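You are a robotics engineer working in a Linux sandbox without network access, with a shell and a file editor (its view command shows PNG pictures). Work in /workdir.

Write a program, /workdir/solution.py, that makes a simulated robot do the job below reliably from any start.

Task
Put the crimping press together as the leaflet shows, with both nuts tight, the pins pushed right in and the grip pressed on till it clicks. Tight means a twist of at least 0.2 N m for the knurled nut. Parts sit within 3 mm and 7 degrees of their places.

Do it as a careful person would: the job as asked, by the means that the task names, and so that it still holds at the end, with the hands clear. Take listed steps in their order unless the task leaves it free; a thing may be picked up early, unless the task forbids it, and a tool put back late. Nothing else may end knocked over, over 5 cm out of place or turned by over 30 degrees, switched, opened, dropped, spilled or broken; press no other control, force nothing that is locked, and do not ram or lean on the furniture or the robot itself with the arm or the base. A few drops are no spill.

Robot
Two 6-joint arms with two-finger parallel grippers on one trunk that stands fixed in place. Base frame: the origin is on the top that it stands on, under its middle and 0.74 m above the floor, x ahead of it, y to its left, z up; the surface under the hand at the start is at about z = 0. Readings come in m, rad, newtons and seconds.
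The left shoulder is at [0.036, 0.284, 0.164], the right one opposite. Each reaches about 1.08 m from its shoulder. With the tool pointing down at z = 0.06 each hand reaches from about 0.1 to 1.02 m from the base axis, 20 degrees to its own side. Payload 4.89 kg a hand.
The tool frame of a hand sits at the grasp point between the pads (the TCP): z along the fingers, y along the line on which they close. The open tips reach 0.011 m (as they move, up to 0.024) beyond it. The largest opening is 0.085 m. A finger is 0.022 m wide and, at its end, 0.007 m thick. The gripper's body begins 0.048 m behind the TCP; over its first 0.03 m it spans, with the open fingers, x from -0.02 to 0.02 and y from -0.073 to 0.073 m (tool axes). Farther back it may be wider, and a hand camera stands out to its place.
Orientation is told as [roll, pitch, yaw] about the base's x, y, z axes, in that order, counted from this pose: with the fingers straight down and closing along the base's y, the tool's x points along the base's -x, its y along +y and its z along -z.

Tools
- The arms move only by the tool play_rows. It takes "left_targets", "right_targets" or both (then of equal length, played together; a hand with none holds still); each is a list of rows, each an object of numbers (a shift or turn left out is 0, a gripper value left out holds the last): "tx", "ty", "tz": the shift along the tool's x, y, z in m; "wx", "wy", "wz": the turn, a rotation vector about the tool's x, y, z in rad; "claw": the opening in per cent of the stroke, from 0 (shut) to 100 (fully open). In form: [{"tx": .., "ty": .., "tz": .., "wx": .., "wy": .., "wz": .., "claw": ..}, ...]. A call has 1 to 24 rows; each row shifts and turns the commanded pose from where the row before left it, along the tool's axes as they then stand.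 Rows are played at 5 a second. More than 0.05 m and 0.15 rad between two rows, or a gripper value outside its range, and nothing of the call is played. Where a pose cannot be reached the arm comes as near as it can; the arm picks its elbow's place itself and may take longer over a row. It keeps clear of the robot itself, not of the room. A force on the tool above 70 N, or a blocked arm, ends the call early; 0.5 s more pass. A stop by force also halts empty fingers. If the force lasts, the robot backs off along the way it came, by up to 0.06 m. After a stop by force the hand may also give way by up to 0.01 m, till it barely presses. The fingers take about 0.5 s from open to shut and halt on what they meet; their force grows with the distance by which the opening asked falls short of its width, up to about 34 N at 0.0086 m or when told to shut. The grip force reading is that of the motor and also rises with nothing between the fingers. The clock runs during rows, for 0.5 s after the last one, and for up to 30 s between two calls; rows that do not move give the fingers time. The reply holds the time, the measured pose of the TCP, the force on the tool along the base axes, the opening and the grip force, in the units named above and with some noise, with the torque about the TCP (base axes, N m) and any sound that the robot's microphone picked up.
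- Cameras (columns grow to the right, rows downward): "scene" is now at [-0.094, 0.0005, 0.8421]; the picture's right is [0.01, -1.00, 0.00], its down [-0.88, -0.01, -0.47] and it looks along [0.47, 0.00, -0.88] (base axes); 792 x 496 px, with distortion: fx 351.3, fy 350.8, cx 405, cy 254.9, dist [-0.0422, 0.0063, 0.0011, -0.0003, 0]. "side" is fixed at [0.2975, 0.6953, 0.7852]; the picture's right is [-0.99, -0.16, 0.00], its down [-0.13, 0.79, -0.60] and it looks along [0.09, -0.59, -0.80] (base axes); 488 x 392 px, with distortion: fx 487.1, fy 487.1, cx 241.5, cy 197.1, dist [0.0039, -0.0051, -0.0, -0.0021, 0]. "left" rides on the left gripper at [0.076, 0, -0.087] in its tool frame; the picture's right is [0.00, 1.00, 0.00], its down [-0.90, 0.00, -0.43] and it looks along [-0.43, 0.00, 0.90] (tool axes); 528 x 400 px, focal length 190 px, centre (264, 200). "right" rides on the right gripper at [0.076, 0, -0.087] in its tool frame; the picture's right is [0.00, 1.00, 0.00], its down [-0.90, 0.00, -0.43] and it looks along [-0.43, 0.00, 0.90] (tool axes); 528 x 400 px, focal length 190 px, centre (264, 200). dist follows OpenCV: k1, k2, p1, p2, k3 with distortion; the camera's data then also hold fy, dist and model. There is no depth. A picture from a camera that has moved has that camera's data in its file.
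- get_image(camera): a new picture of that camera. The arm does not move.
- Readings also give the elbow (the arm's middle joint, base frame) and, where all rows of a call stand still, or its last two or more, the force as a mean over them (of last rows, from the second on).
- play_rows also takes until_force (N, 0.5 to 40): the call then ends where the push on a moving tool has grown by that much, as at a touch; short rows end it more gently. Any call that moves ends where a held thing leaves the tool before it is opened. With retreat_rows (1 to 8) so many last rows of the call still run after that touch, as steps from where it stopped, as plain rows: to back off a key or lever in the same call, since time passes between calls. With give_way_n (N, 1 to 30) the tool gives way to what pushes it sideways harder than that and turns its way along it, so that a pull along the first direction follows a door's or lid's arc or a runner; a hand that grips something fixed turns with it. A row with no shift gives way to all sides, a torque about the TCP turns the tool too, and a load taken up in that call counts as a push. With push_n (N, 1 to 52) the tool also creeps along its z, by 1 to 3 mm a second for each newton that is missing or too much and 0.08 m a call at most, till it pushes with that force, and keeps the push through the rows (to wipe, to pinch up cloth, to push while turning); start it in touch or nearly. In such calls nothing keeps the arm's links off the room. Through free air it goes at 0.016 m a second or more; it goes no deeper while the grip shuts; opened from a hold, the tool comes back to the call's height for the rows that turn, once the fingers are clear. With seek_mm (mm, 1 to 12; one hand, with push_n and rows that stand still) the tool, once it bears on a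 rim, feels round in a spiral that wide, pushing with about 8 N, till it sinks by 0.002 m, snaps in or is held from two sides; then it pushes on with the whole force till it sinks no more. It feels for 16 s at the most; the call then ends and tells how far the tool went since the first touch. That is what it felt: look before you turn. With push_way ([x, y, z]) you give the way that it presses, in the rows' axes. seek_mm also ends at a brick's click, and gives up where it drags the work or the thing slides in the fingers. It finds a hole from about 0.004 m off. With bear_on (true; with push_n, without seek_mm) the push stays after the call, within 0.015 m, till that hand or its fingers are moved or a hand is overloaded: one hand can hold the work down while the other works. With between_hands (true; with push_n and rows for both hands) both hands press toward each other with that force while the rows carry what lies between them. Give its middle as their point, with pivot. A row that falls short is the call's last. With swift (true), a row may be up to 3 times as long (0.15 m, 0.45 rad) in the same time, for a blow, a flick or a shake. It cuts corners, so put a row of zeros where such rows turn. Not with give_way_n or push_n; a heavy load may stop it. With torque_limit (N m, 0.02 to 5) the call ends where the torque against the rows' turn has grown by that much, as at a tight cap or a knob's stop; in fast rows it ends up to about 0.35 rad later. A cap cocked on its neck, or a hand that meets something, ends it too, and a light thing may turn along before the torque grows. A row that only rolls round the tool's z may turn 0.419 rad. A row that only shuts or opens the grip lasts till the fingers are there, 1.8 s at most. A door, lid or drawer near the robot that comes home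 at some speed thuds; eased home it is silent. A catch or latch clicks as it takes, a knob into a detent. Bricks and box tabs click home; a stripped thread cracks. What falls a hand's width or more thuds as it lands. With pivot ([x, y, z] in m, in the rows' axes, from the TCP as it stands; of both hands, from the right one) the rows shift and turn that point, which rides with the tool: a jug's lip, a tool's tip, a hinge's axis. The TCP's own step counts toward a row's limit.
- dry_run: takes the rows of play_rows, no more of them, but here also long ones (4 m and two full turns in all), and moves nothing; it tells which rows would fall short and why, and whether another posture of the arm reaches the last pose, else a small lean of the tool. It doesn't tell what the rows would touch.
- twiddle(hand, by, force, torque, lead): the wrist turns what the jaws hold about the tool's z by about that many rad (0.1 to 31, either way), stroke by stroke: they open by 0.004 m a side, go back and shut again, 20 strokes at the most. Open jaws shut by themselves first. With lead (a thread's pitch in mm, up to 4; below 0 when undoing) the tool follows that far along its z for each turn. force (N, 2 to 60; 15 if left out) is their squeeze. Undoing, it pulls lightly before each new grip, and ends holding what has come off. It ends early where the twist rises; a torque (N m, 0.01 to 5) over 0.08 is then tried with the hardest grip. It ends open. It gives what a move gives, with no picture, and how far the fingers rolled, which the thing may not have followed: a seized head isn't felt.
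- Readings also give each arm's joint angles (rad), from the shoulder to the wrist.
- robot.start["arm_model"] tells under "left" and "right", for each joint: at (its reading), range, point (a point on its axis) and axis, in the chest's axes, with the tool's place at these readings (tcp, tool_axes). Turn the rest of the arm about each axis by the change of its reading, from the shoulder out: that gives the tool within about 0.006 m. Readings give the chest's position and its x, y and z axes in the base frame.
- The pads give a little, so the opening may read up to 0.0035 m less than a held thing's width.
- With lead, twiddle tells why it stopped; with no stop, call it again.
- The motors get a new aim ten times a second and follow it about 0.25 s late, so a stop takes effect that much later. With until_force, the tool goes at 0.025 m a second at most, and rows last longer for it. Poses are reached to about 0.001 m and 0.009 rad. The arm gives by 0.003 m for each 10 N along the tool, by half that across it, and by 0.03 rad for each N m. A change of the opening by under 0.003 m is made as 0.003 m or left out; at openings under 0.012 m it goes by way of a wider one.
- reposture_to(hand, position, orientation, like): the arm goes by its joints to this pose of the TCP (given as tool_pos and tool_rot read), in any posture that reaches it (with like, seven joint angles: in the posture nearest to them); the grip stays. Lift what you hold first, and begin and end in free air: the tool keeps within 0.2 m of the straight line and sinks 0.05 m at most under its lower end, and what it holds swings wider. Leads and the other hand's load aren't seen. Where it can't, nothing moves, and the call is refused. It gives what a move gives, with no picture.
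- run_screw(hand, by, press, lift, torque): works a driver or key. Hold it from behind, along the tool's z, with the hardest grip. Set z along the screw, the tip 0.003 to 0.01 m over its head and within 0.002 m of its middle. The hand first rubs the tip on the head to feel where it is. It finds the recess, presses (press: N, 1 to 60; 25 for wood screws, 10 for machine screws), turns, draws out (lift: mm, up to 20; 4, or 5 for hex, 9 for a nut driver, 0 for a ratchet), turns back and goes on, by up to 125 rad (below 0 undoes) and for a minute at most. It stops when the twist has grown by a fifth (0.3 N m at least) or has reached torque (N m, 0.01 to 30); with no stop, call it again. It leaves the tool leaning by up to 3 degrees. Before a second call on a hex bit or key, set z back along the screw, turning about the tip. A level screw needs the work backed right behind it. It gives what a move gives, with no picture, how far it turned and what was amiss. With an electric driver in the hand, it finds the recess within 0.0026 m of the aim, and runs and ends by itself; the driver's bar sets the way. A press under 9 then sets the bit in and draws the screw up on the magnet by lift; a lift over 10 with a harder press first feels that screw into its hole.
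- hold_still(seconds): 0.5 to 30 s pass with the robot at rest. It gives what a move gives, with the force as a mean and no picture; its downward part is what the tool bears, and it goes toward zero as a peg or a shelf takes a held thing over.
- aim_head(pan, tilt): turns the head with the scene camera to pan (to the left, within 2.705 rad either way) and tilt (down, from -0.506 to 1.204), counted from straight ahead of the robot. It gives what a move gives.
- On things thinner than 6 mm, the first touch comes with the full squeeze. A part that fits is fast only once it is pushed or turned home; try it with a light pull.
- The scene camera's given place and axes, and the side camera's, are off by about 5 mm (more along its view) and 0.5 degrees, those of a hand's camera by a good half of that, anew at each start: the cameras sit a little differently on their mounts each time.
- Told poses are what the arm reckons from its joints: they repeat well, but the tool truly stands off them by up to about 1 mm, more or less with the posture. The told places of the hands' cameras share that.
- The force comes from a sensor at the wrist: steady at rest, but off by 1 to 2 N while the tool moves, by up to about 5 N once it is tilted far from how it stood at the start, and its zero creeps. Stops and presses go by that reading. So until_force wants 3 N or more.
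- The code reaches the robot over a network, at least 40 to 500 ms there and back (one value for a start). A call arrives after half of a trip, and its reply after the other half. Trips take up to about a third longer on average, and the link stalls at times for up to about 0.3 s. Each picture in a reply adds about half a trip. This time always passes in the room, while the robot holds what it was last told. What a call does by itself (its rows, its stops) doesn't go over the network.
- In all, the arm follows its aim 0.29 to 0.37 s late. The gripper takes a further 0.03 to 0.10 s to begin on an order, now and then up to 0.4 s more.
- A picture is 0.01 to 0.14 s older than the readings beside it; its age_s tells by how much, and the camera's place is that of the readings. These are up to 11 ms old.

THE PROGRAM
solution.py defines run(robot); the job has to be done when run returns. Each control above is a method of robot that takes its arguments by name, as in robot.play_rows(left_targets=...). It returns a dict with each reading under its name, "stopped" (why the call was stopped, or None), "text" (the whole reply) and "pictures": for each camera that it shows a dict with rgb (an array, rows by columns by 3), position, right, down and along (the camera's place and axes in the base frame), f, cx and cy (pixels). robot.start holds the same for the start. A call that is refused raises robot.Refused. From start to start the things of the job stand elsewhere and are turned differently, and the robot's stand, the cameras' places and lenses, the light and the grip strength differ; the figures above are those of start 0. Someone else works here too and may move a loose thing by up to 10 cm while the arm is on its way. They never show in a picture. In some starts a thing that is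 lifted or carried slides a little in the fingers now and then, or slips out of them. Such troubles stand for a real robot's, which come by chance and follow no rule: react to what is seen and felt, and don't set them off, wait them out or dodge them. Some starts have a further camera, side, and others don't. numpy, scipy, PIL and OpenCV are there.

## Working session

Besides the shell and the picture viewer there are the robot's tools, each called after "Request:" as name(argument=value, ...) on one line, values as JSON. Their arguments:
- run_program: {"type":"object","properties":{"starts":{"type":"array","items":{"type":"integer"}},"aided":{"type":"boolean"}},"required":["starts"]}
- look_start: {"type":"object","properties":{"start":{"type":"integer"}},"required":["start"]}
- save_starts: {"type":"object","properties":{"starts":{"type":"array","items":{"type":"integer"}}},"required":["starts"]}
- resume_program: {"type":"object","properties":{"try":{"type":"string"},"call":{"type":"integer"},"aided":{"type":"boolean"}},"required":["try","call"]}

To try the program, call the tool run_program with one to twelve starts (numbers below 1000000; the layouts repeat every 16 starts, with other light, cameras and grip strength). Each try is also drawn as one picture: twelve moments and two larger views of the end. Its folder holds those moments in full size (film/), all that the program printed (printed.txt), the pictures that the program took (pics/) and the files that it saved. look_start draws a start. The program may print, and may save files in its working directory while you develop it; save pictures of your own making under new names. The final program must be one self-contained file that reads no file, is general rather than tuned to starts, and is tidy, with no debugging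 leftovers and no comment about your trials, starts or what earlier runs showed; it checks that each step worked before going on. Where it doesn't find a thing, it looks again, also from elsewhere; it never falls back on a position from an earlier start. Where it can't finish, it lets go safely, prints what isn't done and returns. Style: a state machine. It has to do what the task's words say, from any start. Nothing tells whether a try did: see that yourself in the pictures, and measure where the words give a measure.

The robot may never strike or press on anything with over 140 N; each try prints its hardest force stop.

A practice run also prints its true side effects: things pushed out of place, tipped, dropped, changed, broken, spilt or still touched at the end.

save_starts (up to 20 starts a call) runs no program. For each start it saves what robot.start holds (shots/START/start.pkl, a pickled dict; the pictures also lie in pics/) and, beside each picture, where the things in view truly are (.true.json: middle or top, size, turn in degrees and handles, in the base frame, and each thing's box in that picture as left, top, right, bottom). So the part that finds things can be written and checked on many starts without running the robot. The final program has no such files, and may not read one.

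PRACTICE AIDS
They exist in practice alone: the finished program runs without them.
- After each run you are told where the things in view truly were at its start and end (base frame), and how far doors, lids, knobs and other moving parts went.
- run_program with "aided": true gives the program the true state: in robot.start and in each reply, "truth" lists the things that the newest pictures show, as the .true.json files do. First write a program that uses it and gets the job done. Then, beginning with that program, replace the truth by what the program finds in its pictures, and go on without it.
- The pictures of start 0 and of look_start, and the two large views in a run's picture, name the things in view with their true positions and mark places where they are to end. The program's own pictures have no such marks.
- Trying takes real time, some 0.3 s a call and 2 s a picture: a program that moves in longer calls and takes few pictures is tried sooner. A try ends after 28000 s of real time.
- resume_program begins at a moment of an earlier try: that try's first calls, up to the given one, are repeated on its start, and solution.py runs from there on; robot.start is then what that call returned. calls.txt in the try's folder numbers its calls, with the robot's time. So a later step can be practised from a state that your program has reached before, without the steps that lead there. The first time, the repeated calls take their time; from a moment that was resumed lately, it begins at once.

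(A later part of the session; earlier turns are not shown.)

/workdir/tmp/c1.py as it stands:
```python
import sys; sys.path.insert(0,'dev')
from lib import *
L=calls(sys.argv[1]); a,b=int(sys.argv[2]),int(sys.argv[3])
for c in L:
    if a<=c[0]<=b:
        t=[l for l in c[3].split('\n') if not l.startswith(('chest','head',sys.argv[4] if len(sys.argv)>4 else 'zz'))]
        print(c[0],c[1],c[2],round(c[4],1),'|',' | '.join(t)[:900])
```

View /workdir/runs/030_start300/film.png

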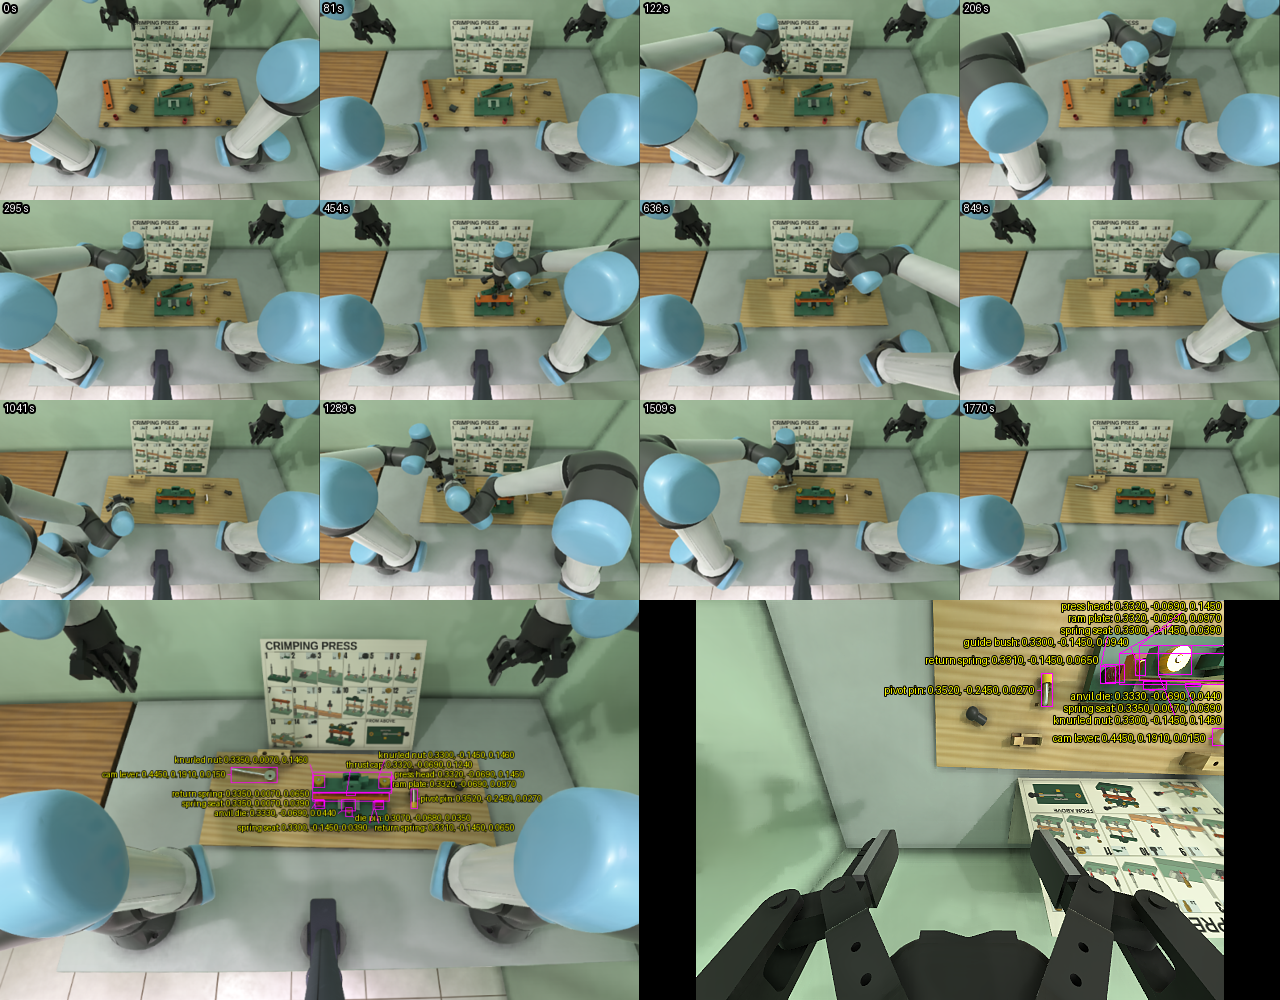

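```bash
cd /workdir && python3 tmp/c1.py 030_start300 460 471 2>&1 | cut -c1-330 | head -70; cat tmp/j5.py
```

```text
460 play_rows {'until_force': 4.0} 979.4 | clock: 979.4 | left_tool_pos: [0.3539, 0.2091, 0.036] | left_tool_rot: [0.007, 0.103, -0.547] | left_wrist_force: [-0.6, 0.8, 0.1] | left_wrist_torque: [-0.09, -0.08, 0.01] | left_opening: 0.0201 | left_grasp_force: 0.0 | left_joint angles: [0.267, 0.031, 0.0, 2.419, 2.354, 1.606, -0.27
461 play_rows {} 980.7 | clock: 980.7 | left_tool_pos: [0.354, 0.2091, 0.0361] | left_tool_rot: [0.007, 0.103, -0.547] | left_wrist_force: [-0.2, 0.8, 0.7] | left_mean force: [-0.36, 0.79, 0.79] | left_wrist_torque: [-0.07, -0.05, 0.01] | left_opening: 0.0089 | left_grasp_force: 44.9 | left_joint angles: [0.267, 0.031, 0.0, 2.41
462 play_rows {'until_force': 20.0} 983.0 | clock: 983.0 | left_tool_pos: [0.3545, 0.2092, 0.0718] | left_tool_rot: [0.007, 0.101, -0.546] | left_wrist_force: [-0.2, 0.7, -1.5] | left_wrist_torque: [-0.13, -0.1, 0.0] | left_opening: 0.0089 | left_grasp_force: 44.9 | left_joint angles: [0.267, -0.059, 0.0, 2.375, 2.222, 1.606, -0
463 play_rows {} 988.0 | clock: 988.0 | left_tool_pos: [0.3566, 0.2392, 0.058] | left_tool_rot: [0.964, 0.018, 1.009] | left_wrist_force: [-0.3, 2.8, -2.9] | left_mean force: [-0.18, 2.69, -3.43] | left_wrist_torque: [-0.06, 0.08, 0.25] | left_opening: 0.0089 | left_grasp_force: 45.1 | left_joint angles: [0.3, 0.452, 0.0, 1.874,
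464 play_rows {} 989.1 | clock: 989.1 | left_tool_pos: [0.3567, 0.2394, 0.0537] | left_tool_rot: [0.964, 0.018, 1.009] | left_wrist_force: [-0.2, 2.6, -2.7] | left_wrist_torque: [-0.05, 0.06, 0.24] | left_opening: 0.0089 | left_grasp_force: 44.8 | left_joint angles: [0.3, 0.459, 0.0, 1.878, 1.388, 1.775, 1.405] | left_elbow: [0.
465 play_rows {'until_force': 3.0} 991.5 | clock: 991.5 | left_tool_pos: [0.3564, 0.2386, 0.039] | left_tool_rot: [0.964, 0.018, 1.009] | left_wrist_force: [-0.2, 2.2, -2.5] | left_wrist_torque: [-0.04, 0.06, 0.2] | left_opening: 0.0089 | left_grasp_force: 44.8 | left_joint angles: [0.302, 0.487, 0.0, 1.887, 1.424, 1.773, 1.407]
466 play_rows {} 992.8 | clock: 992.8 | left_tool_pos: [0.3564, 0.2386, 0.039] | left_tool_rot: [0.964, 0.018, 1.009] | left_wrist_force: [-0.2, 2.4, -1.4] | left_mean force: [-0.12, 2.71, -1.56] | left_wrist_torque: [-0.09, 0.11, 0.21] | left_opening: 0.0155 | left_grasp_force: 0.0 | left_joint angles: [0.302, 0.487, 0.0, 1.887
467 play_rows {} 994.7 | clock: 994.7 | left_tool_pos: [0.3832, 0.2225, 0.062] | left_tool_rot: [0.991, 0.019, 1.023] | left_wrist_force: [-10.5, 11.9, -8.2] | left_mean force: [-9.17, 11.93, -8.87] | left_wrist_torque: [0.37, 0.78, 0.55] | left_opening: 0.0149 | left_grasp_force: 0.0 | left_joint angles: [0.312, 0.524, 0.0, 1.7
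468 play_rows {} 995.6 | clock: 995.6 | left_tool_pos: [0.383, 0.2224, 0.0628] | left_tool_rot: [0.995, 0.016, 1.025] | left_wrist_force: [-0.1, 2.6, -2.2] | left_wrist_torque: [-0.04, 0.21, 0.26] | left_opening: 0.0155 | left_grasp_force: 0.0 | left_joint angles: [0.312, 0.524, 0.0, 1.754, 1.293, 1.758, 1.428] | left_elbow: [0.
469 play_rows {} 996.7 | clock: 996.7 | left_tool_pos: [0.3821, 0.2227, 0.0626] | left_tool_rot: [0.995, 0.016, 1.026] | left_wrist_force: [-2.7, 4.3, -2.3] | left_mean force: [-2.09, 4.32, -2.32] | left_wrist_torque: [-0.03, 0.21, 0.27] | left_opening: 0.0195 | left_grasp_force: 0.0 | left_joint angles: [0.311, 0.522, 0.0, 1.75
470 play_rows {'until_force': 15.0} 998.0 | clock: 998.0 | left_tool_pos: [0.3828, 0.2227, 0.0637] | left_tool_rot: [1.004, 0.019, 1.03] | left_wrist_force: [0.0, 2.4, -2.0] | left_wrist_torque: [-0.04, 0.17, 0.26] | left_opening: 0.0195 | left_grasp_force: 0.0 | left_joint angles: [0.309, 0.525, 0.0, 1.749, 1.283, 1.756, 1.429]
471 play_rows {} 1001.6 | clock: 1001.6 | left_tool_pos: [0.3216, 0.182, 0.1357] | left_tool_rot: [0.0, -0.382, 1.398] | left_wrist_force: [-0.5, 0.4, 0.2] | left_mean force: [-0.44, 0.69, 0.03] | left_wrist_torque: [-0.02, -0.08, -0.05] | left_opening: 0.0195 | left_grasp_force: 0.0 | left_joint angles: [0.592, -0.101, 0.0, 2.2
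exec(open('/workdir/dev/lib.py').read())
rs=[r for r in recs(sys.argv[1]) if int(sys.argv[2])<=r.call<=int(sys.argv[3])]; ims=[]; name=sys.argv[4]
for r in rs[-12:]:
    tr=r.l['truth']; tr=tr['things'] if isinstance(tr,dict) else tr or []
    t=[t for t in tr if t['name']==name]
    if not t: continue
    c=1000*np.array(t[0]['centre']); items=[(th.shape,th.pose) for th in r.world.things if th.kind.name==name]
    if r.held: items.append((KINDS[r.held[0]].shape,r.l['tool']@r.held[1]))
    ims.append(show(r.picture,c,k=float(sys.argv[5]) if len(sys.argv)>5 else 3,w=300,h=260,items=items,label=f"{r.call} {r.state} {c.round()} {t[0]['tilt']}"))
ims+=[0*ims[0]]*(-len(ims)%6)
cv2.imwrite('tmp/a.png',np.vstack([np.hstack(ims[i:i+6]) for i in range(0,len(ims),6)]))
```

```bash
cd /workdir && cat src/75_fit.py src/30_hand.py
```

```text
# ---------------------------------------------------------------- putting a held part in its place

HOVER = 6.0
PITCH, TIGHT = 1.25, 0.2
WOUND_UP = 2.85


class Fitting:
    """The last stretch of a step: the tool pose with the part in its place, and the way there."""

    def __init__(self, arm, step, frame, delivery):
        self.arm, self.step, self.short, self.name = arm, step, delivery.short, step.kind.name
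        self.way = frame[:3, :3] @ step.way
        self.goal = delivery.place @ inverse(arm.held_at)

    def at(self, back):
        return pose(-back * self.way) @ self.goal

    @property
    def start(self):
        return shift(z=HOVER) @ self.at(self.step.run) if self.step is LEAFLET[0] else self.at(self.step.run + HOVER)

    @property
    def left(self):
        """How far the part still is from its place."""
        return (self.goal - self.arm.pose)[:3, 3] @ self.way

    def follow_hand(self):
        """Take the sideways position to which the part has guided the hand as the true one."""
        self.goal = pose((self.arm.pose - self.at(self.left))[:3, 3]) @ self.goal

    def seek(self):
        self.arm.seek(self.way, 10.0)
        note('seek', self.arm.rig.reading['stopped'], 'left', round(self.left, 2), off(self.at(self.left), self.arm.pose))
        self.follow_hand()

    def advance(self, back, force, step):
        """Go on up to that far from the place, or till something pushes back; tells whether it got there."""
        self.arm.feel(self.at(back), force, step, via=self.at((self.goal - self.arm.aim)[:3, 3] @ self.way))
        note('advance', back, 'left', round(self.left, 2), off(self.at(self.left), self.arm.pose), self.arm.read('wrist_force'), self.arm.read('wrist_torque'))
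        return self.left < back + 1.5

    def thread(self, back):
        """Bring the part up to that far from its place, slowly at each rim, and feel for the way where it sticks."""
        stops = [b for entry in self.step.entries for b in (entry + 3, entry - 4) if b > back] + [back]
        for k, stop in enumerate(stops):
            remedies = [self.follow_hand, self.seek, self.seek]
            while self.left > stop + 1.5 and not self.advance(stop, 6.0, 2.0 if k % 2 or self.left - stop < 8 else 5.0):
                if not remedies:
                    raise Trouble(f'the {self.name} sticks {self.left:.0f} mm short of its place')
                remedies.pop(0)()
            if not k:
                self.arm.aim = self.arm.pose

    def level(self):
        """Stand the die on the base before its slot and take it anew, so that it lies level in the fingers."""
        arm, width = self.arm, self.arm.held_width
        arm.feel(shift(z=-5) @ self.at(self.step.run), 3.0, 1.5)
        part, held = self.at(self.step.run) @ arm.held_at, arm.let_go()
        arm.set_opening(width + 5)
        arm.aim = arm.pose
        arm.set_opening(0)
        part[:2, 3] += (arm.pose - self.at(self.step.run))[:2, 3]
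        arm.take(held, inverse(arm.pose) @ part)
        note('level', off(self.at(self.step.run), arm.pose), arm.read('wrist_force'))
        self.goal = shift(z=arm.pose[2, 3] - self.goal[2, 3] + 0.15) @ self.goal

    def push_home(self, push):
        """Push till the part bears; tells whether it is home."""
        arm = self.arm
        self.advance(min(self.step.slack, self.left) - 3 - push / 2.5, push, 1.2)
        bears = arm.rig.reading['stopped'] or -arm.read('wrist_force') @ self.way > 4
        if not arm.rig.reading['stopped']:
            arm.move(arm.pose)
        return bears and self.left < self.step.slack + 2.5

    def put(self):
        """Bring the part home, or as near as the hand may go."""
        step = self.step
        if isinstance(step, Rest):
            self.advance(self.short or -25, 3.0, 2.0)
            return
        if step.kind is DIE:
            self.level()
        self.thread(self.short or step.slack + 4)
        if not self.short and not any(self.push_home(more * step.push) for more in (1.0, 1.4)):
            raise Trouble(f'the {self.name} stopped {self.left - step.slack:.1f} mm short of its place')

    def back_out(self):
        """Draw the part back to the start; tells whether it came."""
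        return self.arm.feel(self.at(self.step.run + HOVER * (self.step.kind is not DIE)), 15.0) < 3


def turn_nut(arm, by, step, torque):
    """Take the nut anew and turn it on; tells whether the twist rose to that torque."""
    arm.roll_to(WOUND_UP, PITCH, 35.0)
    arm.set_opening(0)
    arm.aim = arm.pose
    if abs(arm.opening - 26) > 2.5:
        raise Trouble('the fingers missed the nut')
    stopped = arm.roll_to(WOUND_UP - by, PITCH, step=step, torque_limit=torque)['stopped']
    note('turn', by, torque, round(WOUND_UP - arm.spin, 2), arm.read('wrist_force'), arm.read('wrist_torque'), arm.read('grasp_force'), bool(stopped), arm.rig.heard)
    return 'torque' in (stopped or '')


def screw_down(arm, place):
    """Run a nut that stands on its stud down in long strokes, then tighten it slowly, well past the twist that is asked."""
    over = pose(place + (6.5 + tip_reach(26)) * Z, (swing(arm.aim[:3, 2], -Z) @ arm.aim)[:3, :3])
    arm.travel(shift(z=30) @ over, 35.0)
    if arm.feel(over, 4.0, 5.0) > 2:
        raise Trouble('the fingers met something over the nut')
    spin = arm.spin
    is_tight = any(turn_nut(arm, 2 * WOUND_UP, 0.41, 0.75 * TIGHT) and turn_nut(arm, 1.1, 0.05, TIGHT) for _ in range(12))
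    for _ in range(4):
        if not is_tight or turn_nut(arm, 1.1, 0.05, 1.8 * TIGHT):
            break
    arm.set_opening(35.0)
    arm.aim = arm.pose
    arm.roll_to(spin)
    if not is_tight:
        raise Trouble('the nut does not get tight')


def press_on(arm, place, way):
    """Push the grip along its rod with the side of the shut fingers, till it clicks."""
    down, end = unit(way * way[2] - Z), place - GRIP.shape.corners[:, 2].max() * way
    arm.set_opening(0)
    touches = [pose(end - 11 * way + (8 - tip_reach(0)) * down, np.column_stack([s * way, cross(down, s * way), down]))
               for s in SIDES]
    for touch in sorted(touches, key=lambda T: twist(T, arm.aim)):
        start = pose(-14 * way) @ touch
        poses = arm.route(arm.aim, start, 0)
        if poses:
            arm.follow(poses)
            for force in (22.0, 28.0):
                arm.feel(pose(11 * way) @ touch, force, 1.2)
                note('press', off(touch, arm.pose), arm.read('wrist_force'), arm.rig.reading['stopped'], arm.rig.heard)
                arm.move(start)
                if re.search('snap|click', arm.rig.heard):
                    return
    raise Trouble('the grip does not click')


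# ---------------------------------------------------------------- the robot's own shape

STROKE = 85.2
CAMERA = shift(76, 0, -87) @ turn(-0.4445 * Y) @ turn(np.pi / 2 * Z)
POLE_BALLS = np.linspace((-15, 0, 0, 45), (-60, 0, 850, 45), 26)
HAND_BALLS = np.array([(79, 0, -97, 22), (55, 0, -110, 12), (-42, 0, -101, 28), (0, 0, -105, 42), (0, 0, -140, 42)], float)
ROUGH_HAND = np.vstack([HAND_BALLS, [(0, y, z, r) for s in SIDES for y, z, r in ((s * 35, -65, 35), (s * 45, -10, 22))]])


def tip_reach(opening):
    """How far the finger tips lie beyond the TCP."""
    return np.sqrt(57.15 ** 2 - (opening / 2 - 6) ** 2) - 32.9


def pad(opening, side):
    tip = tip_reach(opening)
    return box((-11, 11), side * (opening / 2 + np.array([0.2, 6.8])), (tip - 37.5, tip))


@functools.lru_cache(None)
def hand_pieces(opening):
    y, tip = opening / 2, tip_reach(opening)
    knuckle = (60 + 8 * np.sqrt(opening / STROKE), -63 - 0.3 * opening)
    outlines = [(9.5, [(y + 6, tip - 7), (y + 12, tip - 7), (y + 13.5, tip - 40), (y + 6, tip - 40)]),
                (14, [(y + 2, tip - 38), (y + 13, tip - 38), (y + 29, tip - 45), (y + 22, tip - 53), (y + 2, tip - 48)]),
                (12, [(y + 29, tip - 45), (y + 19, tip - 50), (knuckle[0] - 14, knuckle[1] - 4), knuckle]),
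                (19.5, [(y + 2, tip - 46), (y + 13, tip - 50), (20, -82), (7, -80)])]
    pieces = [slab([(-22, -48), (22, -48), (41, -70), (38, -95), (-38, -95), (-41, -70)], 0, (-18, 18))]
    for s in SIDES:
        pieces += [pad(opening, s)] + [slab([(s * a, b) for a, b in outline], 0, (-half, half)) for half, outline in outlines]
    return pieces


@functools.lru_cache(None)
def hand_shape(opening):
    return Shape(hand_pieces(opening), spacing=100.0)


WRIST = Shape([rod(42, -260, -90), box((-68, 100), (-24, 24), (-122, -76))], spacing=100.0)
TRUNK = Shape([rod(52, 0, 100), box((-50, 86), (-44, 44), (82, 135))], spacing=100.0)
FOOT = Shape([rod(68, 0, 30), rod(60, 30, 230)], spacing=100.0)
UPPER_ARM = Shape([rod(62, 0, 205, swing(Z, Y)), rod(52, 0, 425, shift(y=138))], spacing=100.0)


@functools.lru_cache(None)
def hand_balls(opening):
    """The hand as rows of x, y, z, radius; the rough parts behind the fingers get some slack."""
    points = np.vstack([skin_of(corners, 4.0 if corners[:, 2].min() > -35 else 7.0) for corners in hand_pieces(opening)])
    return np.vstack([np.c_[points, np.where(points[:, 2] < tip_reach(opening) - 39, 1.5, 0.0)], HAND_BALLS])


def balls_along(capsules, step=35.0):
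    ends = np.array([[(*a, r), (*b, r)] for a, b, r in capsules])
    counts = (np.linalg.norm(ends[:, 1] - ends[:, 0], axis=1) / step).astype(int) + 1
    return np.vstack([a + np.outer(np.arange(n + 1) / n, b - a) for (a, b), n in zip(ends, counts)])


def gap_between(a, b):
    return (cdist(a[:, :3], b[:, :3]) - a[:, 3:] - b[:, 3]).min()


class Linkage:
    """Kinematics of one arm, elbow up, from the robot's own description of it."""

    def __init__(self, model, chest):
        points = chest + 1000 * np.array(model['point'])
        self.foot = points[0] * (1, 1, 0)
        self.height = points[1][2]
        self.upper, self.fore, self.wrist, self.flange = 425.0, 392.0, 100.0, 242.0
        self.offset = 134.0 * np.sign(-self.foot[1])
        self.ranges = np.array(model['range'])
        self.spin_sign = -np.sign(np.array(model['tool_axes'])[2] @ model['axis'][-1])

    def frame(self, pan):
        return np.array([np.cos(pan), np.sin(pan), 0]), np.array([-np.sin(pan), np.cos(pan), 0])

    def solve(self, T, strict=True):
        """Pan, lift, bend and the wrist's nod, cock and spin for a tool pose, or None."""
        centre = T[:3, 3] - self.flange * T[:3, 2] - self.foot
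        if np.hypot(*centre[:2]) < abs(self.offset) + 15:
            return None
        pan = heading(centre) - np.arcsin(self.offset / np.hypot(*centre[:2]))
        ahead, across = self.frame(pan)
        cock = np.arcsin(T[:3, 2] @ across)
        if abs(cock) > 1.2:
            return None
        link = unit(cross(T[:3, 2], across))
        first = centre - self.wrist * link
        out, up = first @ ahead, first[2] - self.height
        cosine = (out ** 2 + up ** 2 - self.upper ** 2 - self.fore ** 2) / (2 * self.upper * self.fore)
        bend = np.arccos(np.clip(cosine, -1, 1))
        lift = np.arctan2(out, up) - np.arctan2(self.fore * np.sin(bend), self.upper + self.fore * np.cos(bend))
        nod = np.arctan2(link[2], link @ ahead)
        spin = np.arctan2(-T[:3, 1] @ link, -T[:3, 0] @ link)
        joints = np.array([pan, lift, 0, bend, lift + bend + nod, np.pi / 2, spin])
        inside = (joints > self.ranges[:, 0] + 0.05) & (joints < self.ranges[:, 1] - 0.05)
        if strict and not (bend > 0.3 and inside[[0, 1, 3, 4, 6]].all()):
            return None
        return np.array([pan, lift, bend, nod, cock, spin])

    def axes(self, pan, nod, cock, spin):
        return (turn(pan * Z) @ turn(-nod * Y) @ turn(cock * X) @ hanging(spin))[:3, :3]

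    def links(self, T, posture):
        """Balls that fill the shoulder and upper arm, the forearm, and the wrist."""
        pan, lift, bend, nod = posture[:4]
        ahead, across = self.frame(pan)
        inward = across * np.sign(self.offset)
        shoulder = self.foot + self.height * Z
        elbow = shoulder + self.upper * (np.sin(lift) * ahead + np.cos(lift) * Z)
        first = elbow + self.fore * (np.sin(lift + bend) * ahead + np.cos(lift + bend) * Z)
        centre = T[:3, 3] - self.flange * T[:3, 2]
        link = np.cos(nod) * ahead + np.sin(nod) * Z
        root = [(self.foot + 20 * Z, self.foot + 60 * Z, 68), (self.foot + 60 * Z, shoulder + 20 * Z, 60),
                (shoulder + 38 * inward, shoulder + 158 * inward, 60), (shoulder + 138 * inward, elbow + 138 * inward, 50)]
        fore = [(elbow + 27 * inward, elbow + 147 * inward, 56), (elbow + 7 * inward, first + 7 * inward, 40)]
        wrist = [(first - 13 * inward, first + 127 * inward, 40), (centre - 120 * link, centre, 40),
                 (centre - 20 * T[:3, 2], centre + 100 * T[:3, 2], 40)]
        return balls_along(root), balls_along(fore), balls_along(wrist)

    def root(self, T):
        """The foot and the upper arm at a tool pose, as bodies that may stand in a camera's way."""
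        bodies, posture = [(FOOT, pose(self.foot))], self.solve(T, strict=False)
        if posture is not None:
            shoulder = pose(self.foot + self.height * Z) @ turn(posture[0] * Z) @ turn(posture[1] * Y)
            bodies.append((UPPER_ARM, shoulder @ turn((self.offset < 0) * np.pi * Z)))
        return bodies

    def sweep(self, A, B):
        """Tool poses from A to B, swung round the arm's foot, or None if either is out of reach."""
        a, b = self.solve(A, strict=False), self.solve(B)
        if a is None or b is None:
            return None
        ends = [np.r_[heading(T[:3, 3] - self.foot), np.hypot(*(T[:3, 3] - self.foot)[:2]), T[2, 3], q[[0, 3, 4, 5]]]
                for T, q in ((A, a), (B, b))]
        poses = []
        for way, out, z, *wrist in np.linspace(*ends, 41):
            poses.append(pose(self.foot + (out * np.cos(way), out * np.sin(way), z), self.axes(*wrist)))
        need = max(max(distance(p, q) / 46, np.linalg.norm(turn_of(inverse(p) @ q)) / 0.14) for p, q in zip(poses, poses[1:]))
        count = int(40 * need) + 1
        return [pose(self.foot + (out * np.cos(way), out * np.sin(way), z), self.axes(*wrist))
                for way, out, z, *wrist in np.linspace(*ends, count + 1)[1:]]
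```

```bash
cd /workdir && awk '{s=$0; sub(/^ *\[/,"",s); n=s+0; if(n>=400 && n<500) print}' runs/030_start302/notes.txt | cut -c1-200 | head -70; python3 tmp/j5.py 030_start302 408 470 "cam lever" 1.8
```

```text
  [403 935s] TRUE [([413, -174, 20], 96)]
  [414 957s] gone pivot pin [ 350.22 -140.57   23.96] 0.48 [ 346.29 -140.51   26.48]
  [414 957s] search [342.94 -48.79 205.88] lacks []
  [414 957s] == cam lever REST right cost 13.7 hold 9.0 lean 7->4 short 0 [ 418. -174.   16.]
  [419 999s] refit 2 26 0.03 [-0.01  1.74 -1.5 ] 3.3 False
  [425 1012s] search [ 417.56 -173.52   15.96] lacks []
  [425 1012s] == cam lever  right cost 8.8 hold 1.1 lean 6->20 short 0.0 [ 413. -175.   20.]
  [429 1030s] refit 2 226 0.31 [ 0.89  0.4  -0.88] 4.1 False
  [432 1037s] grip 8.8 9 <[0.27 0.42 0.44] [-4 -5 -4]> [-0.4 -0.7  0.6] 21.6
  [435 1043s] TRUE held [ 0.11 -0.2  -0.79] tilt 71 19.8
  [435 1043s] frame 0.42 [-0.22  0.32  0.14] [ 0.03  0.63 -1.42]
  [435 1043s] in hand 61 73 0.24 0.31 drift 10.4 <[-0.75 -0.32 12.56] [108   0   9]>
  [437 1054s] frame 0.26 [ 0.14 -0.17  0.58] [ 0.54 -0.55 -0.29]
  [437 1054s] witness 131 137 0.26 0.28 <[-0.44  0.65  1.04] [  6 -13   6]>
  [440 1063s] advance 27 left 27.49 <[ 0.03 -0.24  0.01] [0 4 3]> [ 1.2 -0.9 -0.2] [ 0.1   0.19 -0.08]
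  [441 1065s] advance 20 left 20.89 <[-0.25 -0.23 -0.09] [ -4 -10  -5]> [ 2.8 -1.2  3. ] [ 0.33  0.13 -0.17]
  [442 1066s] advance 4.0 left 3.99 <[-0.44  0.07 -0.16] [-4 -5 -1]> [ 3.3 -1.7  2.2] [ 0.26  0.22 -0.18]
  [443 1069s] advance -4.6 left -4.41 <[-0.82 -0.42 -0.29] [-5 -5 -2]> [ 2.2 -1.8  2.3] [ 0.23  0.21 -0.13]
  [445 1072s] advance -9.853400092233578 left -9.71 <[-1.1   0.18 -0.4 ] [-4 -8  2]> [ 3.3 -1.3  2.6] [ 0.31  0.17 -0.21]
  [449 1077s] TRUE held [  3.    -0.26 -13.79] tilt 93 19.7
  [449 1077s] frame 0.39 [-0.24  0.44  0.19] [ 0.02  0.53 -1.2 ]
  [449 1077s] in hand 22 50 0.09 0.19 drift 16.9 <[ 2.14 -1.65 20.32] [280  20 -16]>
  [451 1091s] frame 0.27 [ 0.03 -0.26  0.54] [ 1.03 -0.99 -0.54]
  [451 1091s] witness -17 102 -0.03 0.21 <[ 0.47 -6.6  33.81] [407  21   2]>
  [454 1101s] advance 27 left 27.25 <[-0.01  0.24 -0.01] [1 3 2]> [ 3.5 -0.9 -0.8] [ 0.09  0.41 -0.36]
  [455 1102s] advance 20 left 21.35 <[ 0.2  -0.86  0.21] [ 1 -2  5]> [ 3.8 -2.1  2.8] [ 0.27  0.27 -0.33]
  [456 1104s] advance 4.0 left 5.05 <[-0.38 -0.56 -0.34] [0 0 4]> [ 4.1 -1.4  1.9] [ 0.22  0.33 -0.37]
  [457 1107s] advance -4.6 left -3.75 <[ 0.21 -0.15  0.2 ] [-3  0  6]> [ 4.5 -1.7  2.6] [ 0.3   0.27 -0.38]
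  [459 1110s] advance -8.78936388844045 left -7.75 <[ 0.5  -0.75  0.49] [-3 -2  6]> [ 3.2 -1.5  2.2] [ 0.24  0.3  -0.28]
  [463 1115s] TRUE held [  8.41   0.3  -11.28] tilt 92 20.0
  [463 1115s] frame 0.23 [-0.19 -0.03 -0.01] [ 0.    0.   -0.04]
  [463 1115s] in hand 11 61 0.05 0.29 drift 10.4 <[ -1.54   0.76 -13.8 ] [-48   2  22]>
  [465 1126s] frame 0.26 [ 0.04 -0.65  1.04] [-0.61 -0.52 -0.31]
  [465 1126s] witness -28 78 -0.06 0.19 <[-1.45 -6.16 31.24] [366   6  21]>
  [468 1136s] advance 27 left 26.44 <[0.05 0.52 0.07] [ 7  0 -2]> [ 3.5 -1.1 -0.2] [ 0.14  0.28 -0.46]
  [469 1138s] advance 20 left 20.94 <[-0.02 -0.48 -0.01] [-2 -4  5]> [ 5.9 -0.9  2.3] [ 0.26  0.26 -0.66]
  [470 1139s] advance 4.0 left 5.04 <[-0.16 -0.86 -0.27] [-3 -2  3]> [ 4.5 -1.1  0.5] [ 0.15  0.26 -0.52]
  [471 1141s] advance -4.6 left 0.84 <[-0.   -1.46  0.1 ] [-1  0  2]> [ 4.8 -0.3 -0.1] [ 0.07  0.32 -0.6 ]
  [474 1145s] frame 0.1 [ 0.35  0.27 -0.12] [ 0.01 -0.12 -0.23]
  [474 1145s] check [15.38  0.05 -0.15] [17.95  0.05 -0.99]
  [478 1152s] frame 0.1 [ 0.35  0.27 -0.12] [ 0.01 -0.12 -0.23]
  [478 1152s] frame 0.28 [0.   0.01 0.  ] [-0.04  0.25 -3.61]
  [478 1152s] frame 0.23 [ 0.33  0.01 -0.11] [-0.2   1.15 -0.51]
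  [478 1152s] check [-42.02  -0.05   0.3 ] [-22.82  -0.03   2.48]
  [485 1170s] search [319.84  34.93 154.66] lacks ['cam lever']
```

View /workdir/tmp/a.png

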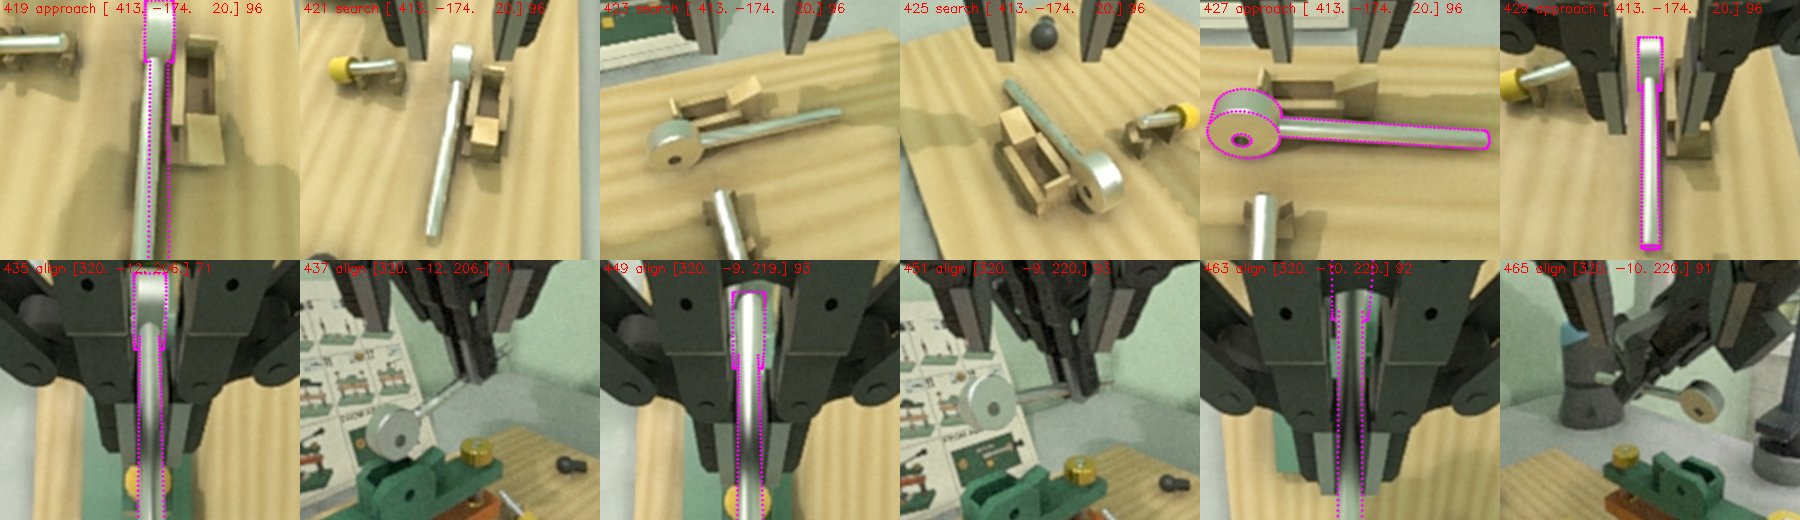

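```bash
cd /workdir && for s in 301 304 305 308 309 310 311; do echo "--- $s"; awk '/TRUE \[\(/{f=1} f' runs/030_start$s/notes.txt | grep -E '== cam|refit|TRUE \[|witness|== pivot' | awk '/== pivot/{exit} {print}' | cut -c1-130; done
```

```text
--- 301
  [360 748s] TRUE [([391, -250, 20], 96)]
TRUE [([391, -250, 20], 96)]
  [416 876s] == cam lever  right cost 5.6 hold 0.5 lean 5->20 short 0.0 [ 392. -250.   21.]
  [421 911s] refit 2 199 0.27 [-0.6   0.88 -1.61] 0.3 True
--- 304
  [453 974s] TRUE [([414, -200, 20], 96)]
TRUE [([414, -200, 20], 96)]
  [464 992s] == cam lever  right cost 13.4 hold 4.0 lean 26->5 short 3 [ 413. -202.   21.]
  [469 1024s] refit 2 182 0.25 [ 0.83  1.55 -2.03] 14.4 False
  [478 1046s] witness 62 92 0.13 0.19 <[-0.89 -0.06 -0.15] [ -1  -5 -22]>
  [492 1079s] == cam lever  left cost 8.7 hold 4.0 lean 1->5 short 0 [436. 160.  15.]
  [496 1096s] refit 2 258 0.32 [ 0.26 -0.43  0.25] 0.1 True
  [516 1132s] == cam lever REST left cost 18.1 hold 5.4 lean 46->46 short 6 [464. 289.  59.]
  [520 1141s] refit 2 282 0.36 [-0.01 -1.6  -0.65] 0.5 True
  [536 1177s] == cam lever  left cost 5.2 hold 0.0 lean 4->30 short 0.0 [329. 325.  20.]
  [541 1213s] refit 2 306 0.4 [ 0.73 -0.47 -0.31] 0.4 True
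--- 305
  [383 813s] TRUE [([324, -138, 163], 107)]
TRUE [([324, -138, 163], 107)]
  [529 1172s] == cam lever REST right cost 23.0 hold 9.0 lean 46->56 short 6 [ 224. -109.   21.]
  [534 1214s] refit 2 215 0.26 [0.24 0.08 1.14] 0.4 True
  [551 1253s] == cam lever  right cost 6.0 hold 0.0 lean 6->20 short 0.0 [ 413. -375.   20.]
  [555 1282s] refit 2 306 0.4 [-0.76 -0.37 -0.49] 0.1 True
--- 308
  [385 844s] TRUE [([410, -298, 20], 96)]
TRUE [([410, -298, 20], 96)]
  [396 862s] == cam lever REST right cost 9.0 hold 4.0 lean 14->28 short 0 [ 408. -298.   21.]
  [400 895s] refit 2 244 0.35 [ 0.38 -0.42 -1.11] 0.5 True
  [416 933s] == cam lever  left cost 21.9 hold 9.4 lean 17->15 short 0 [ 220. -317.   15.]
  [422 976s] refit 2 226 0.27 [ 0.66  0.14 -0.56] 0.7 True
  [431 1002s] witness 34 162 0.04 0.21 <[ 6.09 -0.99 -0.24] [  -5  -35 -113]>
  [446 1032s] == cam lever REST left cost 17.5 hold 4.0 lean 45->45 short 6 [413. 189.  59.]
  [450 1041s] refit 2 168 0.21 [-0.65 -0.45 -0.65] 0.4 True
  [466 1078s] == cam lever  left cost 6.1 hold 0.0 lean 4->30 short 0.0 [279. 225.  20.]
  [471 1097s] refit 2 313 0.41 [ 0.02 -0.13 -0.38] 0.2 True
  [479 1117s] witness 95 126 0.18 0.24 <[ 0.15  1.42 -0.16] [  4 -28  -3]>
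--- 309
  [376 770s] TRUE [([412, -174, 20], 96)]
TRUE [([412, -174, 20], 96)]
  [387 790s] == cam lever  right cost 9.9 hold 1.1 lean 4->30 short 0.0 [ 412. -174.   20.]
  [391 804s] refit 2 225 0.31 [ 0.82 -0.2  -1.01] 3.5 False
  [399 828s] witness 61 96 0.14 0.21 <[ 0.13  1.32 -4.28] [-40   2  -2]>
--- 310
  [386 800s] TRUE [([468, -322, 15], 91)]
TRUE [([468, -322, 15], 91)]
  [398 822s] == cam lever  right cost 9.8 hold 4.0 lean 1->5 short 0 [ 470. -322.   15.]
  [402 837s] refit 2 226 0.29 [-0.53  0.45 -0.16] 0.2 True
  [421 875s] == cam lever REST left cost 16.6 hold 4.0 lean 45->45 short 6 [463.  91.  59.]
  [425 885s] refit 2 222 0.29 [-0.34 -2.96  1.31] 0.8 False
  [440 915s] == cam lever  left cost 4.9 hold 0.0 lean 16->10 short 0.0 [329. 224.  21.]
  [445 951s] refit 2 218 0.31 [ 0.24 -0.45 -0.36] 3.4 False
  [453 984s] witness 158 201 0.27 0.34 <[0.31 0.12 0.11] [  0 -58  -6]>
--- 311
  [371 868s] TRUE [([458, -299, 20], 96)]
TRUE [([458, -299, 20], 96)]
  [383 891s] == cam lever REST right cost 9.1 hold 4.0 lean 5->30 short 4 [ 458. -297.   23.]
  [387 929s] refit 2 120 0.19 [ 0.84 -1.24 -2.88] 4.6 False
  [404 968s] == cam lever  right cost 11.7 hold 4.0 lean 9->5 short 3 [ 271. -318.   16.]
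  [408 1006s] refit 2 278 0.36 [ 0.42 -0.54  0.67] 0.1 True
  [417 1027s] witness 62 144 0.13 0.3 <[2.58 1.31 0.43] [ 8 -3 -7]>
  [431 1057s] == cam lever REST left cost 16.8 hold 4.0 lean 45->45 short 6 [464. 189.  59.]
  [435 1064s] refit 2 244 0.31 [ 0.35  0.92 -0.25] 0.8 True
  [450 1098s] == cam lever  left cost 5.2 hold 0.0 lean 6->20 short 0.0 [331. 225.  18.]
  [455 1136s] refit 2 219 0.34 [-0.82  0.2   1.07] 0.3 True
```

```bash
cd /workdir && cat src/50_picture.py; sed -n 80,120p dev/lib.py
```

```text
# ---------------------------------------------------------------- pictures

def ramp(value, low, high):
    return np.clip((value - low) / (high - low), 0, 1)


def sample(image, pixels):
    """The image's values at an array of pixels."""
    flat = np.float32(pixels).reshape(-1, pixels.shape[-2], 2)
    return cv2.remap(image, flat, None, cv2.INTER_LINEAR).reshape(pixels.shape[:-1] + image.shape[2:])


def colour_cues(rgb):
    """For each colour of the kit, a map from 0 to 1 of where the picture has it."""
    r, g, b = cv2.split(np.log(cv2.GaussianBlur(np.float32(rgb), (0, 0), 0.7) + 6))
    light = (r + 2 * g + b) / 4
    around = cv2.morphologyEx(cv2.resize(light, None, fx=0.25, fy=0.25, interpolation=cv2.INTER_AREA),
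                              cv2.MORPH_CLOSE, np.ones((15, 15), np.uint8))
    shade = cv2.resize(around, light.shape[::-1]) - light
    red = ramp(r - g - 0.25 * np.maximum(g - b - 0.4, 0), 0.28, 0.42)
    green = ramp(g - r, 0.22, 0.4) * ramp(g - b, 0, 0.08)
    brass = ramp(g - b, 0.56, 0.76) * (1 - red)
    plain = (1 - red) * (1 - green) * (1 - brass)
    return {'red': red, 'green': green, 'brass': brass, 'dark': plain * ramp(shade, 0.4, 0.85),
            'grey': plain * ramp(r - b, 0.36, 0.2)}


def in_sight(points, eye, bodies):
    """Which points lie behind none of the bodies."""
    ranges = np.linalg.norm(points - eye, axis=1)
    rays, shown = (points - eye) / ranges[:, None], np.ones(len(points), bool)
    for shape, T in bodies:
        local_eye, local_rays = (eye - T[:3, 3]) @ T[:3, :3], rays @ T[:3, :3]
        offset = shape.middle - local_eye
        toward = local_rays @ offset
        along = np.clip(toward, 0, ranges)
        near = shown & (offset @ offset - 2 * along * toward + along ** 2 < (shape.radius + 1) ** 2)
        if near.any():
            shown[near] = ~shape.hides(local_eye + (ranges[near, None] - 2.5) * local_rays[near], local_eye, 0.5)
    return shown


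class Estimate:
    """A pose that fits may change, with the spread that it is known to beforehand.

    Changes are counted as shift and turn along the axes, and about the origin, of the frame `about`.
    """

    def __init__(self, T, spread=None, about=None):
        self.pose, self.spread = T, spread
        self.about = T if about is None else about
        self.moved = np.zeros(6)

    def change(self, step):
        new = self.about @ pose(step[:3]) @ turn(step[3:])
        self.pose, self.about = new @ inverse(self.about) @ self.pose, pose(new[:3, 3], self.about[:3, :3])
        self.moved += step


class Picture:
    """A picture from a hand's camera, with the hand and further bodies of the robot as they stood."""

    def __init__(self, shot, tool, mount, opening, robot=()):
        self.rgb, self.tool, self.mount, self.opening = shot['rgb'], tool, mount, opening
        self.f, self.middle = shot['f'], np.array([shot['cx'], shot['cy']]) - 0.5
        self.size = np.array(self.rgb.shape[1::-1])
        self.bodies = [(hand_shape(round(opening)), tool), *robot]
        smooth = cv2.GaussianBlur(np.sqrt(self.rgb / np.float32(255)), (0, 0), 0.7)
        self.slopes = [cv2.Sobel(smooth, -1, *order) / 8 for order in ((1, 0), (0, 1))]

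    @property
    def pose(self):
        return self.tool @ self.mount.pose

    @property
    def eye(self):
        return self.pose[:3, 3]

    def cues(self):
        cues = colour_cues(self.rgb)
        grey = cues['grey'] * cv2.erode(self.cover(self.wood), np.ones((5, 5), np.uint8))
        edges = np.tanh(np.sqrt(sum(slope ** 2 for slope in self.slopes).sum(2)) / 0.05)
        return {**cues, 'grey': grey, 'dark': np.maximum(cues['dark'], 0.7 * grey), 'steel': np.maximum(grey, edges)}

    def past_hand(self):
        return 1 - self.cover(self.bodies)

    def project(self, local):
        """Pixels of points given in the camera's frame."""
        return self.middle + self.f * local[..., :2] / np.maximum(local[..., 2:], 1)

    def pixels(self, points):
        return self.project(apply(inverse(self.pose), points))

    def cover(self, bodies):
        """A mask of the pixels that the bodies cover."""
        mask = np.zeros(self.size[::-1], np.uint8)
        for shape, T in bodies:
            for corners in shape.pieces:
                local = apply(inverse(self.pose) @ T, corners)
                front, back = local[local[:, 2] > 10], local[local[:, 2] <= 10, None]
                if len(front):
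                    cuts = front + (back - front) * (front[:, 2:] - 10) / (front[:, 2:] - back[..., 2:])
                    outline = self.project(np.vstack([front, cuts.reshape(-1, 3)]))
                    cv2.fillConvexPoly(mask, cv2.convexHull(np.int32(8 * outline)), 1, shift=3)
        return mask

    def shows(self, points, bodies):
        """Which points lie in the picture and behind neither the hand nor the bodies."""
        inside = (abs(self.pixels(points) - self.size / 2) < self.size / 2 - 3).all(1)
        return inside & in_sight(points, self.pose[:3, 3], self.bodies + list(bodies))

    def steepness(self, pixels, normals):
        """How strongly the picture changes across the normals."""
        across = sum(sample(slope, pixels) * np.float32(normals[..., k, None]) for k, slope in enumerate(self.slopes))
        return np.sqrt(np.einsum('...k,...k', across, across))


class Sighting:
    """The edges that a shape should show in a picture, in the pose carrier @ estimate.pose @ offset.

    The bodies may hide it; with None, not even the hand does.
    """

    def __init__(self, picture, shape, estimate, bodies=(), carrier=np.eye(4), offset=np.eye(4), weight=1.0):
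        self.picture, self.shape, self.estimate = picture, shape, estimate
        self.bodies, self.carrier, self.offset, self.weight = bodies, carrier, offset, weight

    @property
    def pose(self):
        return self.carrier @ self.estimate.pose @ self.offset

    def edges(self):
        """Edge points in the camera's frame, their pixels, outward normals and lengths there, and which are outline."""
        picture, T = self.picture, self.pose
        seen = inverse(picture.pose) @ T
        points, tangents, lengths, outline = self.shape.contour(inverse(seen)[:3, 3])
        if self.bodies is not None and len(points):
            shown = picture.shows(apply(T, points), self.bodies)
            points, tangents, lengths, outline = (values[shown] for values in (points, tangents, lengths, outline))
        local = apply(seen, points)
        pixels = picture.project(local)
        along = picture.project(apply(seen, points + 0.01 * tangents)) - pixels
        stretch = np.linalg.norm(along, axis=1) + 1e-9
        normals = along[:, ::-1] * (-1, 1) / stretch[:, None]
        return local, pixels, normals, np.minimum(lengths * stretch / 0.01, 4), outline

    def support(self, shifts, colour=None, every=1):
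        """For each shift of the shape, rough evidence for it in the picture."""
        local, _, normals, lengths, outline = (values[::every] for values in self.edges())
        if len(local) < 3:
            return np.zeros(len(shifts))
        picture = self.picture
        pixels = picture.project(local + (shifts @ (inverse(picture.pose) @ self.carrier)[:3, :3].T)[:, None])
        steep, aside = picture.steepness(pixels, normals), picture.steepness(pixels, normals[:, ::-1] * (-1, 1))
        evidence = np.tanh((steep - 0.8 * aside) / (0.025 if colour == 'steel' else 0.04)) - 0.35
        if colour not in (None, 'steel'):
            inside, outside = (sample(picture.cues[colour], pixels + side * normals) for side in (-1.6, 1.6))
            evidence += 0.4 * outline * (inside - outside) + 0.2 * (inside - 0.7)
        return evidence @ lengths

    def nearest_edges(self, pixels, normals, reach):
        """Offsets along the normals to the picture's nearest edges, and how clear these are, from 0 to 1."""
        steps = np.linspace(-reach, reach, 13 if reach < 4 else 25)
        steep = self.picture.steepness(pixels[:, None] + steps[:, None] * normals[:, None], normals[:, None])
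        before, here, after = steep[:, :-2], steep[:, 1:-1], steep[:, 2:]
        merit = np.where((here >= before) & (here > after), np.sqrt(here) * np.exp(-(steps[1:-1] / reach) ** 2), 0)
        peak = steps[1:-1][merit.argmax(1)]
        around = pixels + (peak + np.c_[[-0.7, 0, 0.7]])[..., None] * normals
        low, top, high = self.picture.steepness(around, normals)
        top_aside = self.picture.steepness(around[1], normals[:, ::-1] * (-1, 1))
        offsets = peak + 0.7 * np.clip(0.5 * (low - high) / np.minimum(low - 2 * top + high, -1e-9), -0.7, 0.7)
        return offsets, (merit.max(1) > 0) * np.tanh(np.maximum(top - 0.7 * top_aside - 0.002, 0) / 0.018)

    def agreement(self, colour=None):
        """The evidence for the shape just where it is, from its edges and its colour; and the length of its edges."""
        _, pixels, normals, lengths, outline = self.edges()
        if len(pixels) < 3:
            return 0.0, 0.0
        offsets, clear = self.nearest_edges(pixels, normals, 2.5)
        evidence = (clear * np.exp(-(offsets / 1.1) ** 2) - np.where(outline, 0.35, 0.3)) @ lengths
        if colour not in (None, 'steel'):
            covered = self.picture.cover([(self.shape, self.pose)])
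            x, y, w, h = cv2.boundingRect(covered)
            area = np.s_[y:y + h, x:x + w]
            filled = ((self.picture.cues[colour][area] - 0.35) * covered[area] * self.picture.past_hand[area]).sum()
            evidence += filled * distance(self.picture.pose, self.pose) / 1500
        return evidence, lengths.sum()

    def matches(self, reach):
        """Offsets to the picture's nearest edges, their weights, and how they answer to the estimate and the mount."""
        local, pixels, normals, lengths, _ = self.edges()
        if len(local) < 3:
            return None
        picture = self.picture
        offsets, clear = self.nearest_edges(pixels, normals, reach)
        pull = np.c_[normals, -(normals * local[:, :2]).sum(1) / local[:, 2]] * (picture.f / local[:, 2:])
        answers = []
        for frame in (inverse(picture.pose) @ self.carrier @ self.estimate.about,
                      inverse(picture.mount.pose) @ picture.mount.about):
            answers.append(np.c_[pull @ frame[:3, :3], cross(local - frame[:3, 3], pull) @ frame[:3, :3]])
        return offsets, self.weight * lengths * clear ** 2 / 4, answers[0], -answers[1]


def adjust(sightings, estimates, reaches=(4, 3, 2, 2)):
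    """Change the estimates so that the edges of the sightings meet those in the pictures."""
    stiffness = np.concatenate([np.array(e.spread, float) ** -2 for e in estimates])
    for reach in reaches:
        rows = [np.zeros((0, 2 + len(stiffness)))]
        for sighting in sightings:
            found = sighting.matches(reach)
            if found:
                offsets, weights, by_pose, by_mount = found
                rows.append(np.column_stack([offsets, weights] + [
                    by_pose * (e is sighting.estimate) + by_mount * (e is sighting.picture.mount) for e in estimates]))
        offsets, weights, J = np.split(np.vstack(rows), (1, 2), axis=1)
        moved, step = np.concatenate([e.moved for e in estimates]), np.zeros(len(stiffness))
        for tolerance in np.array([1, 0.6, 0.4, 0.3, 0.25]) * reach:
            w = weights / (1 + ((offsets - J @ step[:, None]) / tolerance) ** 2) / 0.5 ** 2
            step = np.linalg.solve(J.T @ (J * w) + np.diag(stiffness), (J * w).T @ offsets[:, 0] - stiffness * moved)
        for estimate, part in zip(estimates, step.reshape(-1, 6)):
            estimate.change(part)


def lattice(step, *spans):
    """Shifts along x, y and z, each up to its span either way."""
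    return np.stack(np.meshgrid(*[step * np.arange(-(s // step), s // step + 1) for s in spans]), -1).reshape(-1, 3)


def agreement(sightings, colour=None):
    """The summed evidence of the sightings, and its share of the length of their edges."""
    evidence, length = np.sum([s.agreement(colour) for s in sightings] + [(0, 30)], 0)
    return evidence, evidence / length
        return rig
    @property
    def arm(s): return s.rig.arms[s.i]
    @property
    def watch(s): return Watch(s.rig,Planner(s.rig))
def recs(pat,state=None):
    out=[]
    for d in sorted(glob.glob(f'/workdir/runs/{pat}' if 'start' in pat else f'/workdir/runs/{pat}*')):
        if not os.path.exists(d+'/dev.pkl'): continue
        ls=pickle.load(open(d+'/dev.pkl','rb'))['looks']
        fs=sorted((f[:-4] for f in glob.glob(d+'/pics/*.png') if f.endswith(('_left.png','_right.png'))),key=lambda f:int(os.path.basename(f).split('_')[0]))
        for l,f in zip(ls,fs[-len(ls):]):
            assert f.endswith(l['side']); l['file']=f
        out+=[Rec(d,l) for l in ls if state in(None,l['state'])]
    return out
def calls(pat): return pickle.load(open(glob.glob(f'/workdir/runs/{pat}')[0]+'/dev.pkl','rb'))['log']
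class KinRobot(FakeRobot):
    """Follows rows exactly; no contacts.  hook(name,kw) may give a dict of overrides."""
    def __init__(s,i,width=0):
        super().__init__(i); s.r=dict(s.start); s.width=width; s.n=0; s.hook=lambda n,k:{}; s.time=0
        s.T={k:pose(1000*np.array(s.r[k+'_tool_pos']))@hanging(*s.r[k+'_tool_rot'][::-1]) for k in('left','right')}
        s.L={k:Linkage(s.r['arm_model'][k],1000*np.array(s.r['chest position'])) for k in s.T}
    def put(s,k,T):
        s.T[k]=T; q=s.L[k].solve(T,False); j=list(s.r[k+'_joint angles']); last=j[-1]*s.L[k].spin_sign
        j[-1]=(last+wrap(q[5]-last))*s.L[k].spin_sign; assert abs(j[-1])<3.06,'joint 6'
        s.r.update({k+'_tool_pos':T[:3,3]/1000,k+'_tool_rot':Rotation.from_matrix((T@inverse(hanging()))[:3,:3]).as_euler('xyz'),k+'_joint angles':j})
    def play_rows(s,**kw):
        s.r=dict(s.r,text='',stopped=None); s.n+=1
        for k in s.T:
            rows=kw.get(k+'_targets',[]); assert len(rows)<=24; s.time+=len(rows)*0.2+0.5*bool(rows)
            for w in rows:
                d=np.array([w[a] for a in('tx','ty','tz')])*1000; v=np.array([w[a] for a in('wx','wy','wz')])
                assert np.linalg.norm(d)<=50 and (np.linalg.norm(v)<=0.15 or np.linalg.norm(v[:2])<1e-4 and abs(v[2])<0.419),w
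                s.put(k,s.T[k]@pose(d)@turn(v))
                if 'claw' in w: s.r[k+'_opening']=max(w['claw']*STROKE/100,s.width)/1000
        s.r.update(s.hook('play_rows',kw)); return s.r
    def twiddle(s,**kw): return dict(s.r,text='torque asked')
def wrap(a): return (a + np.pi) % (2 * np.pi) - np.pi
```

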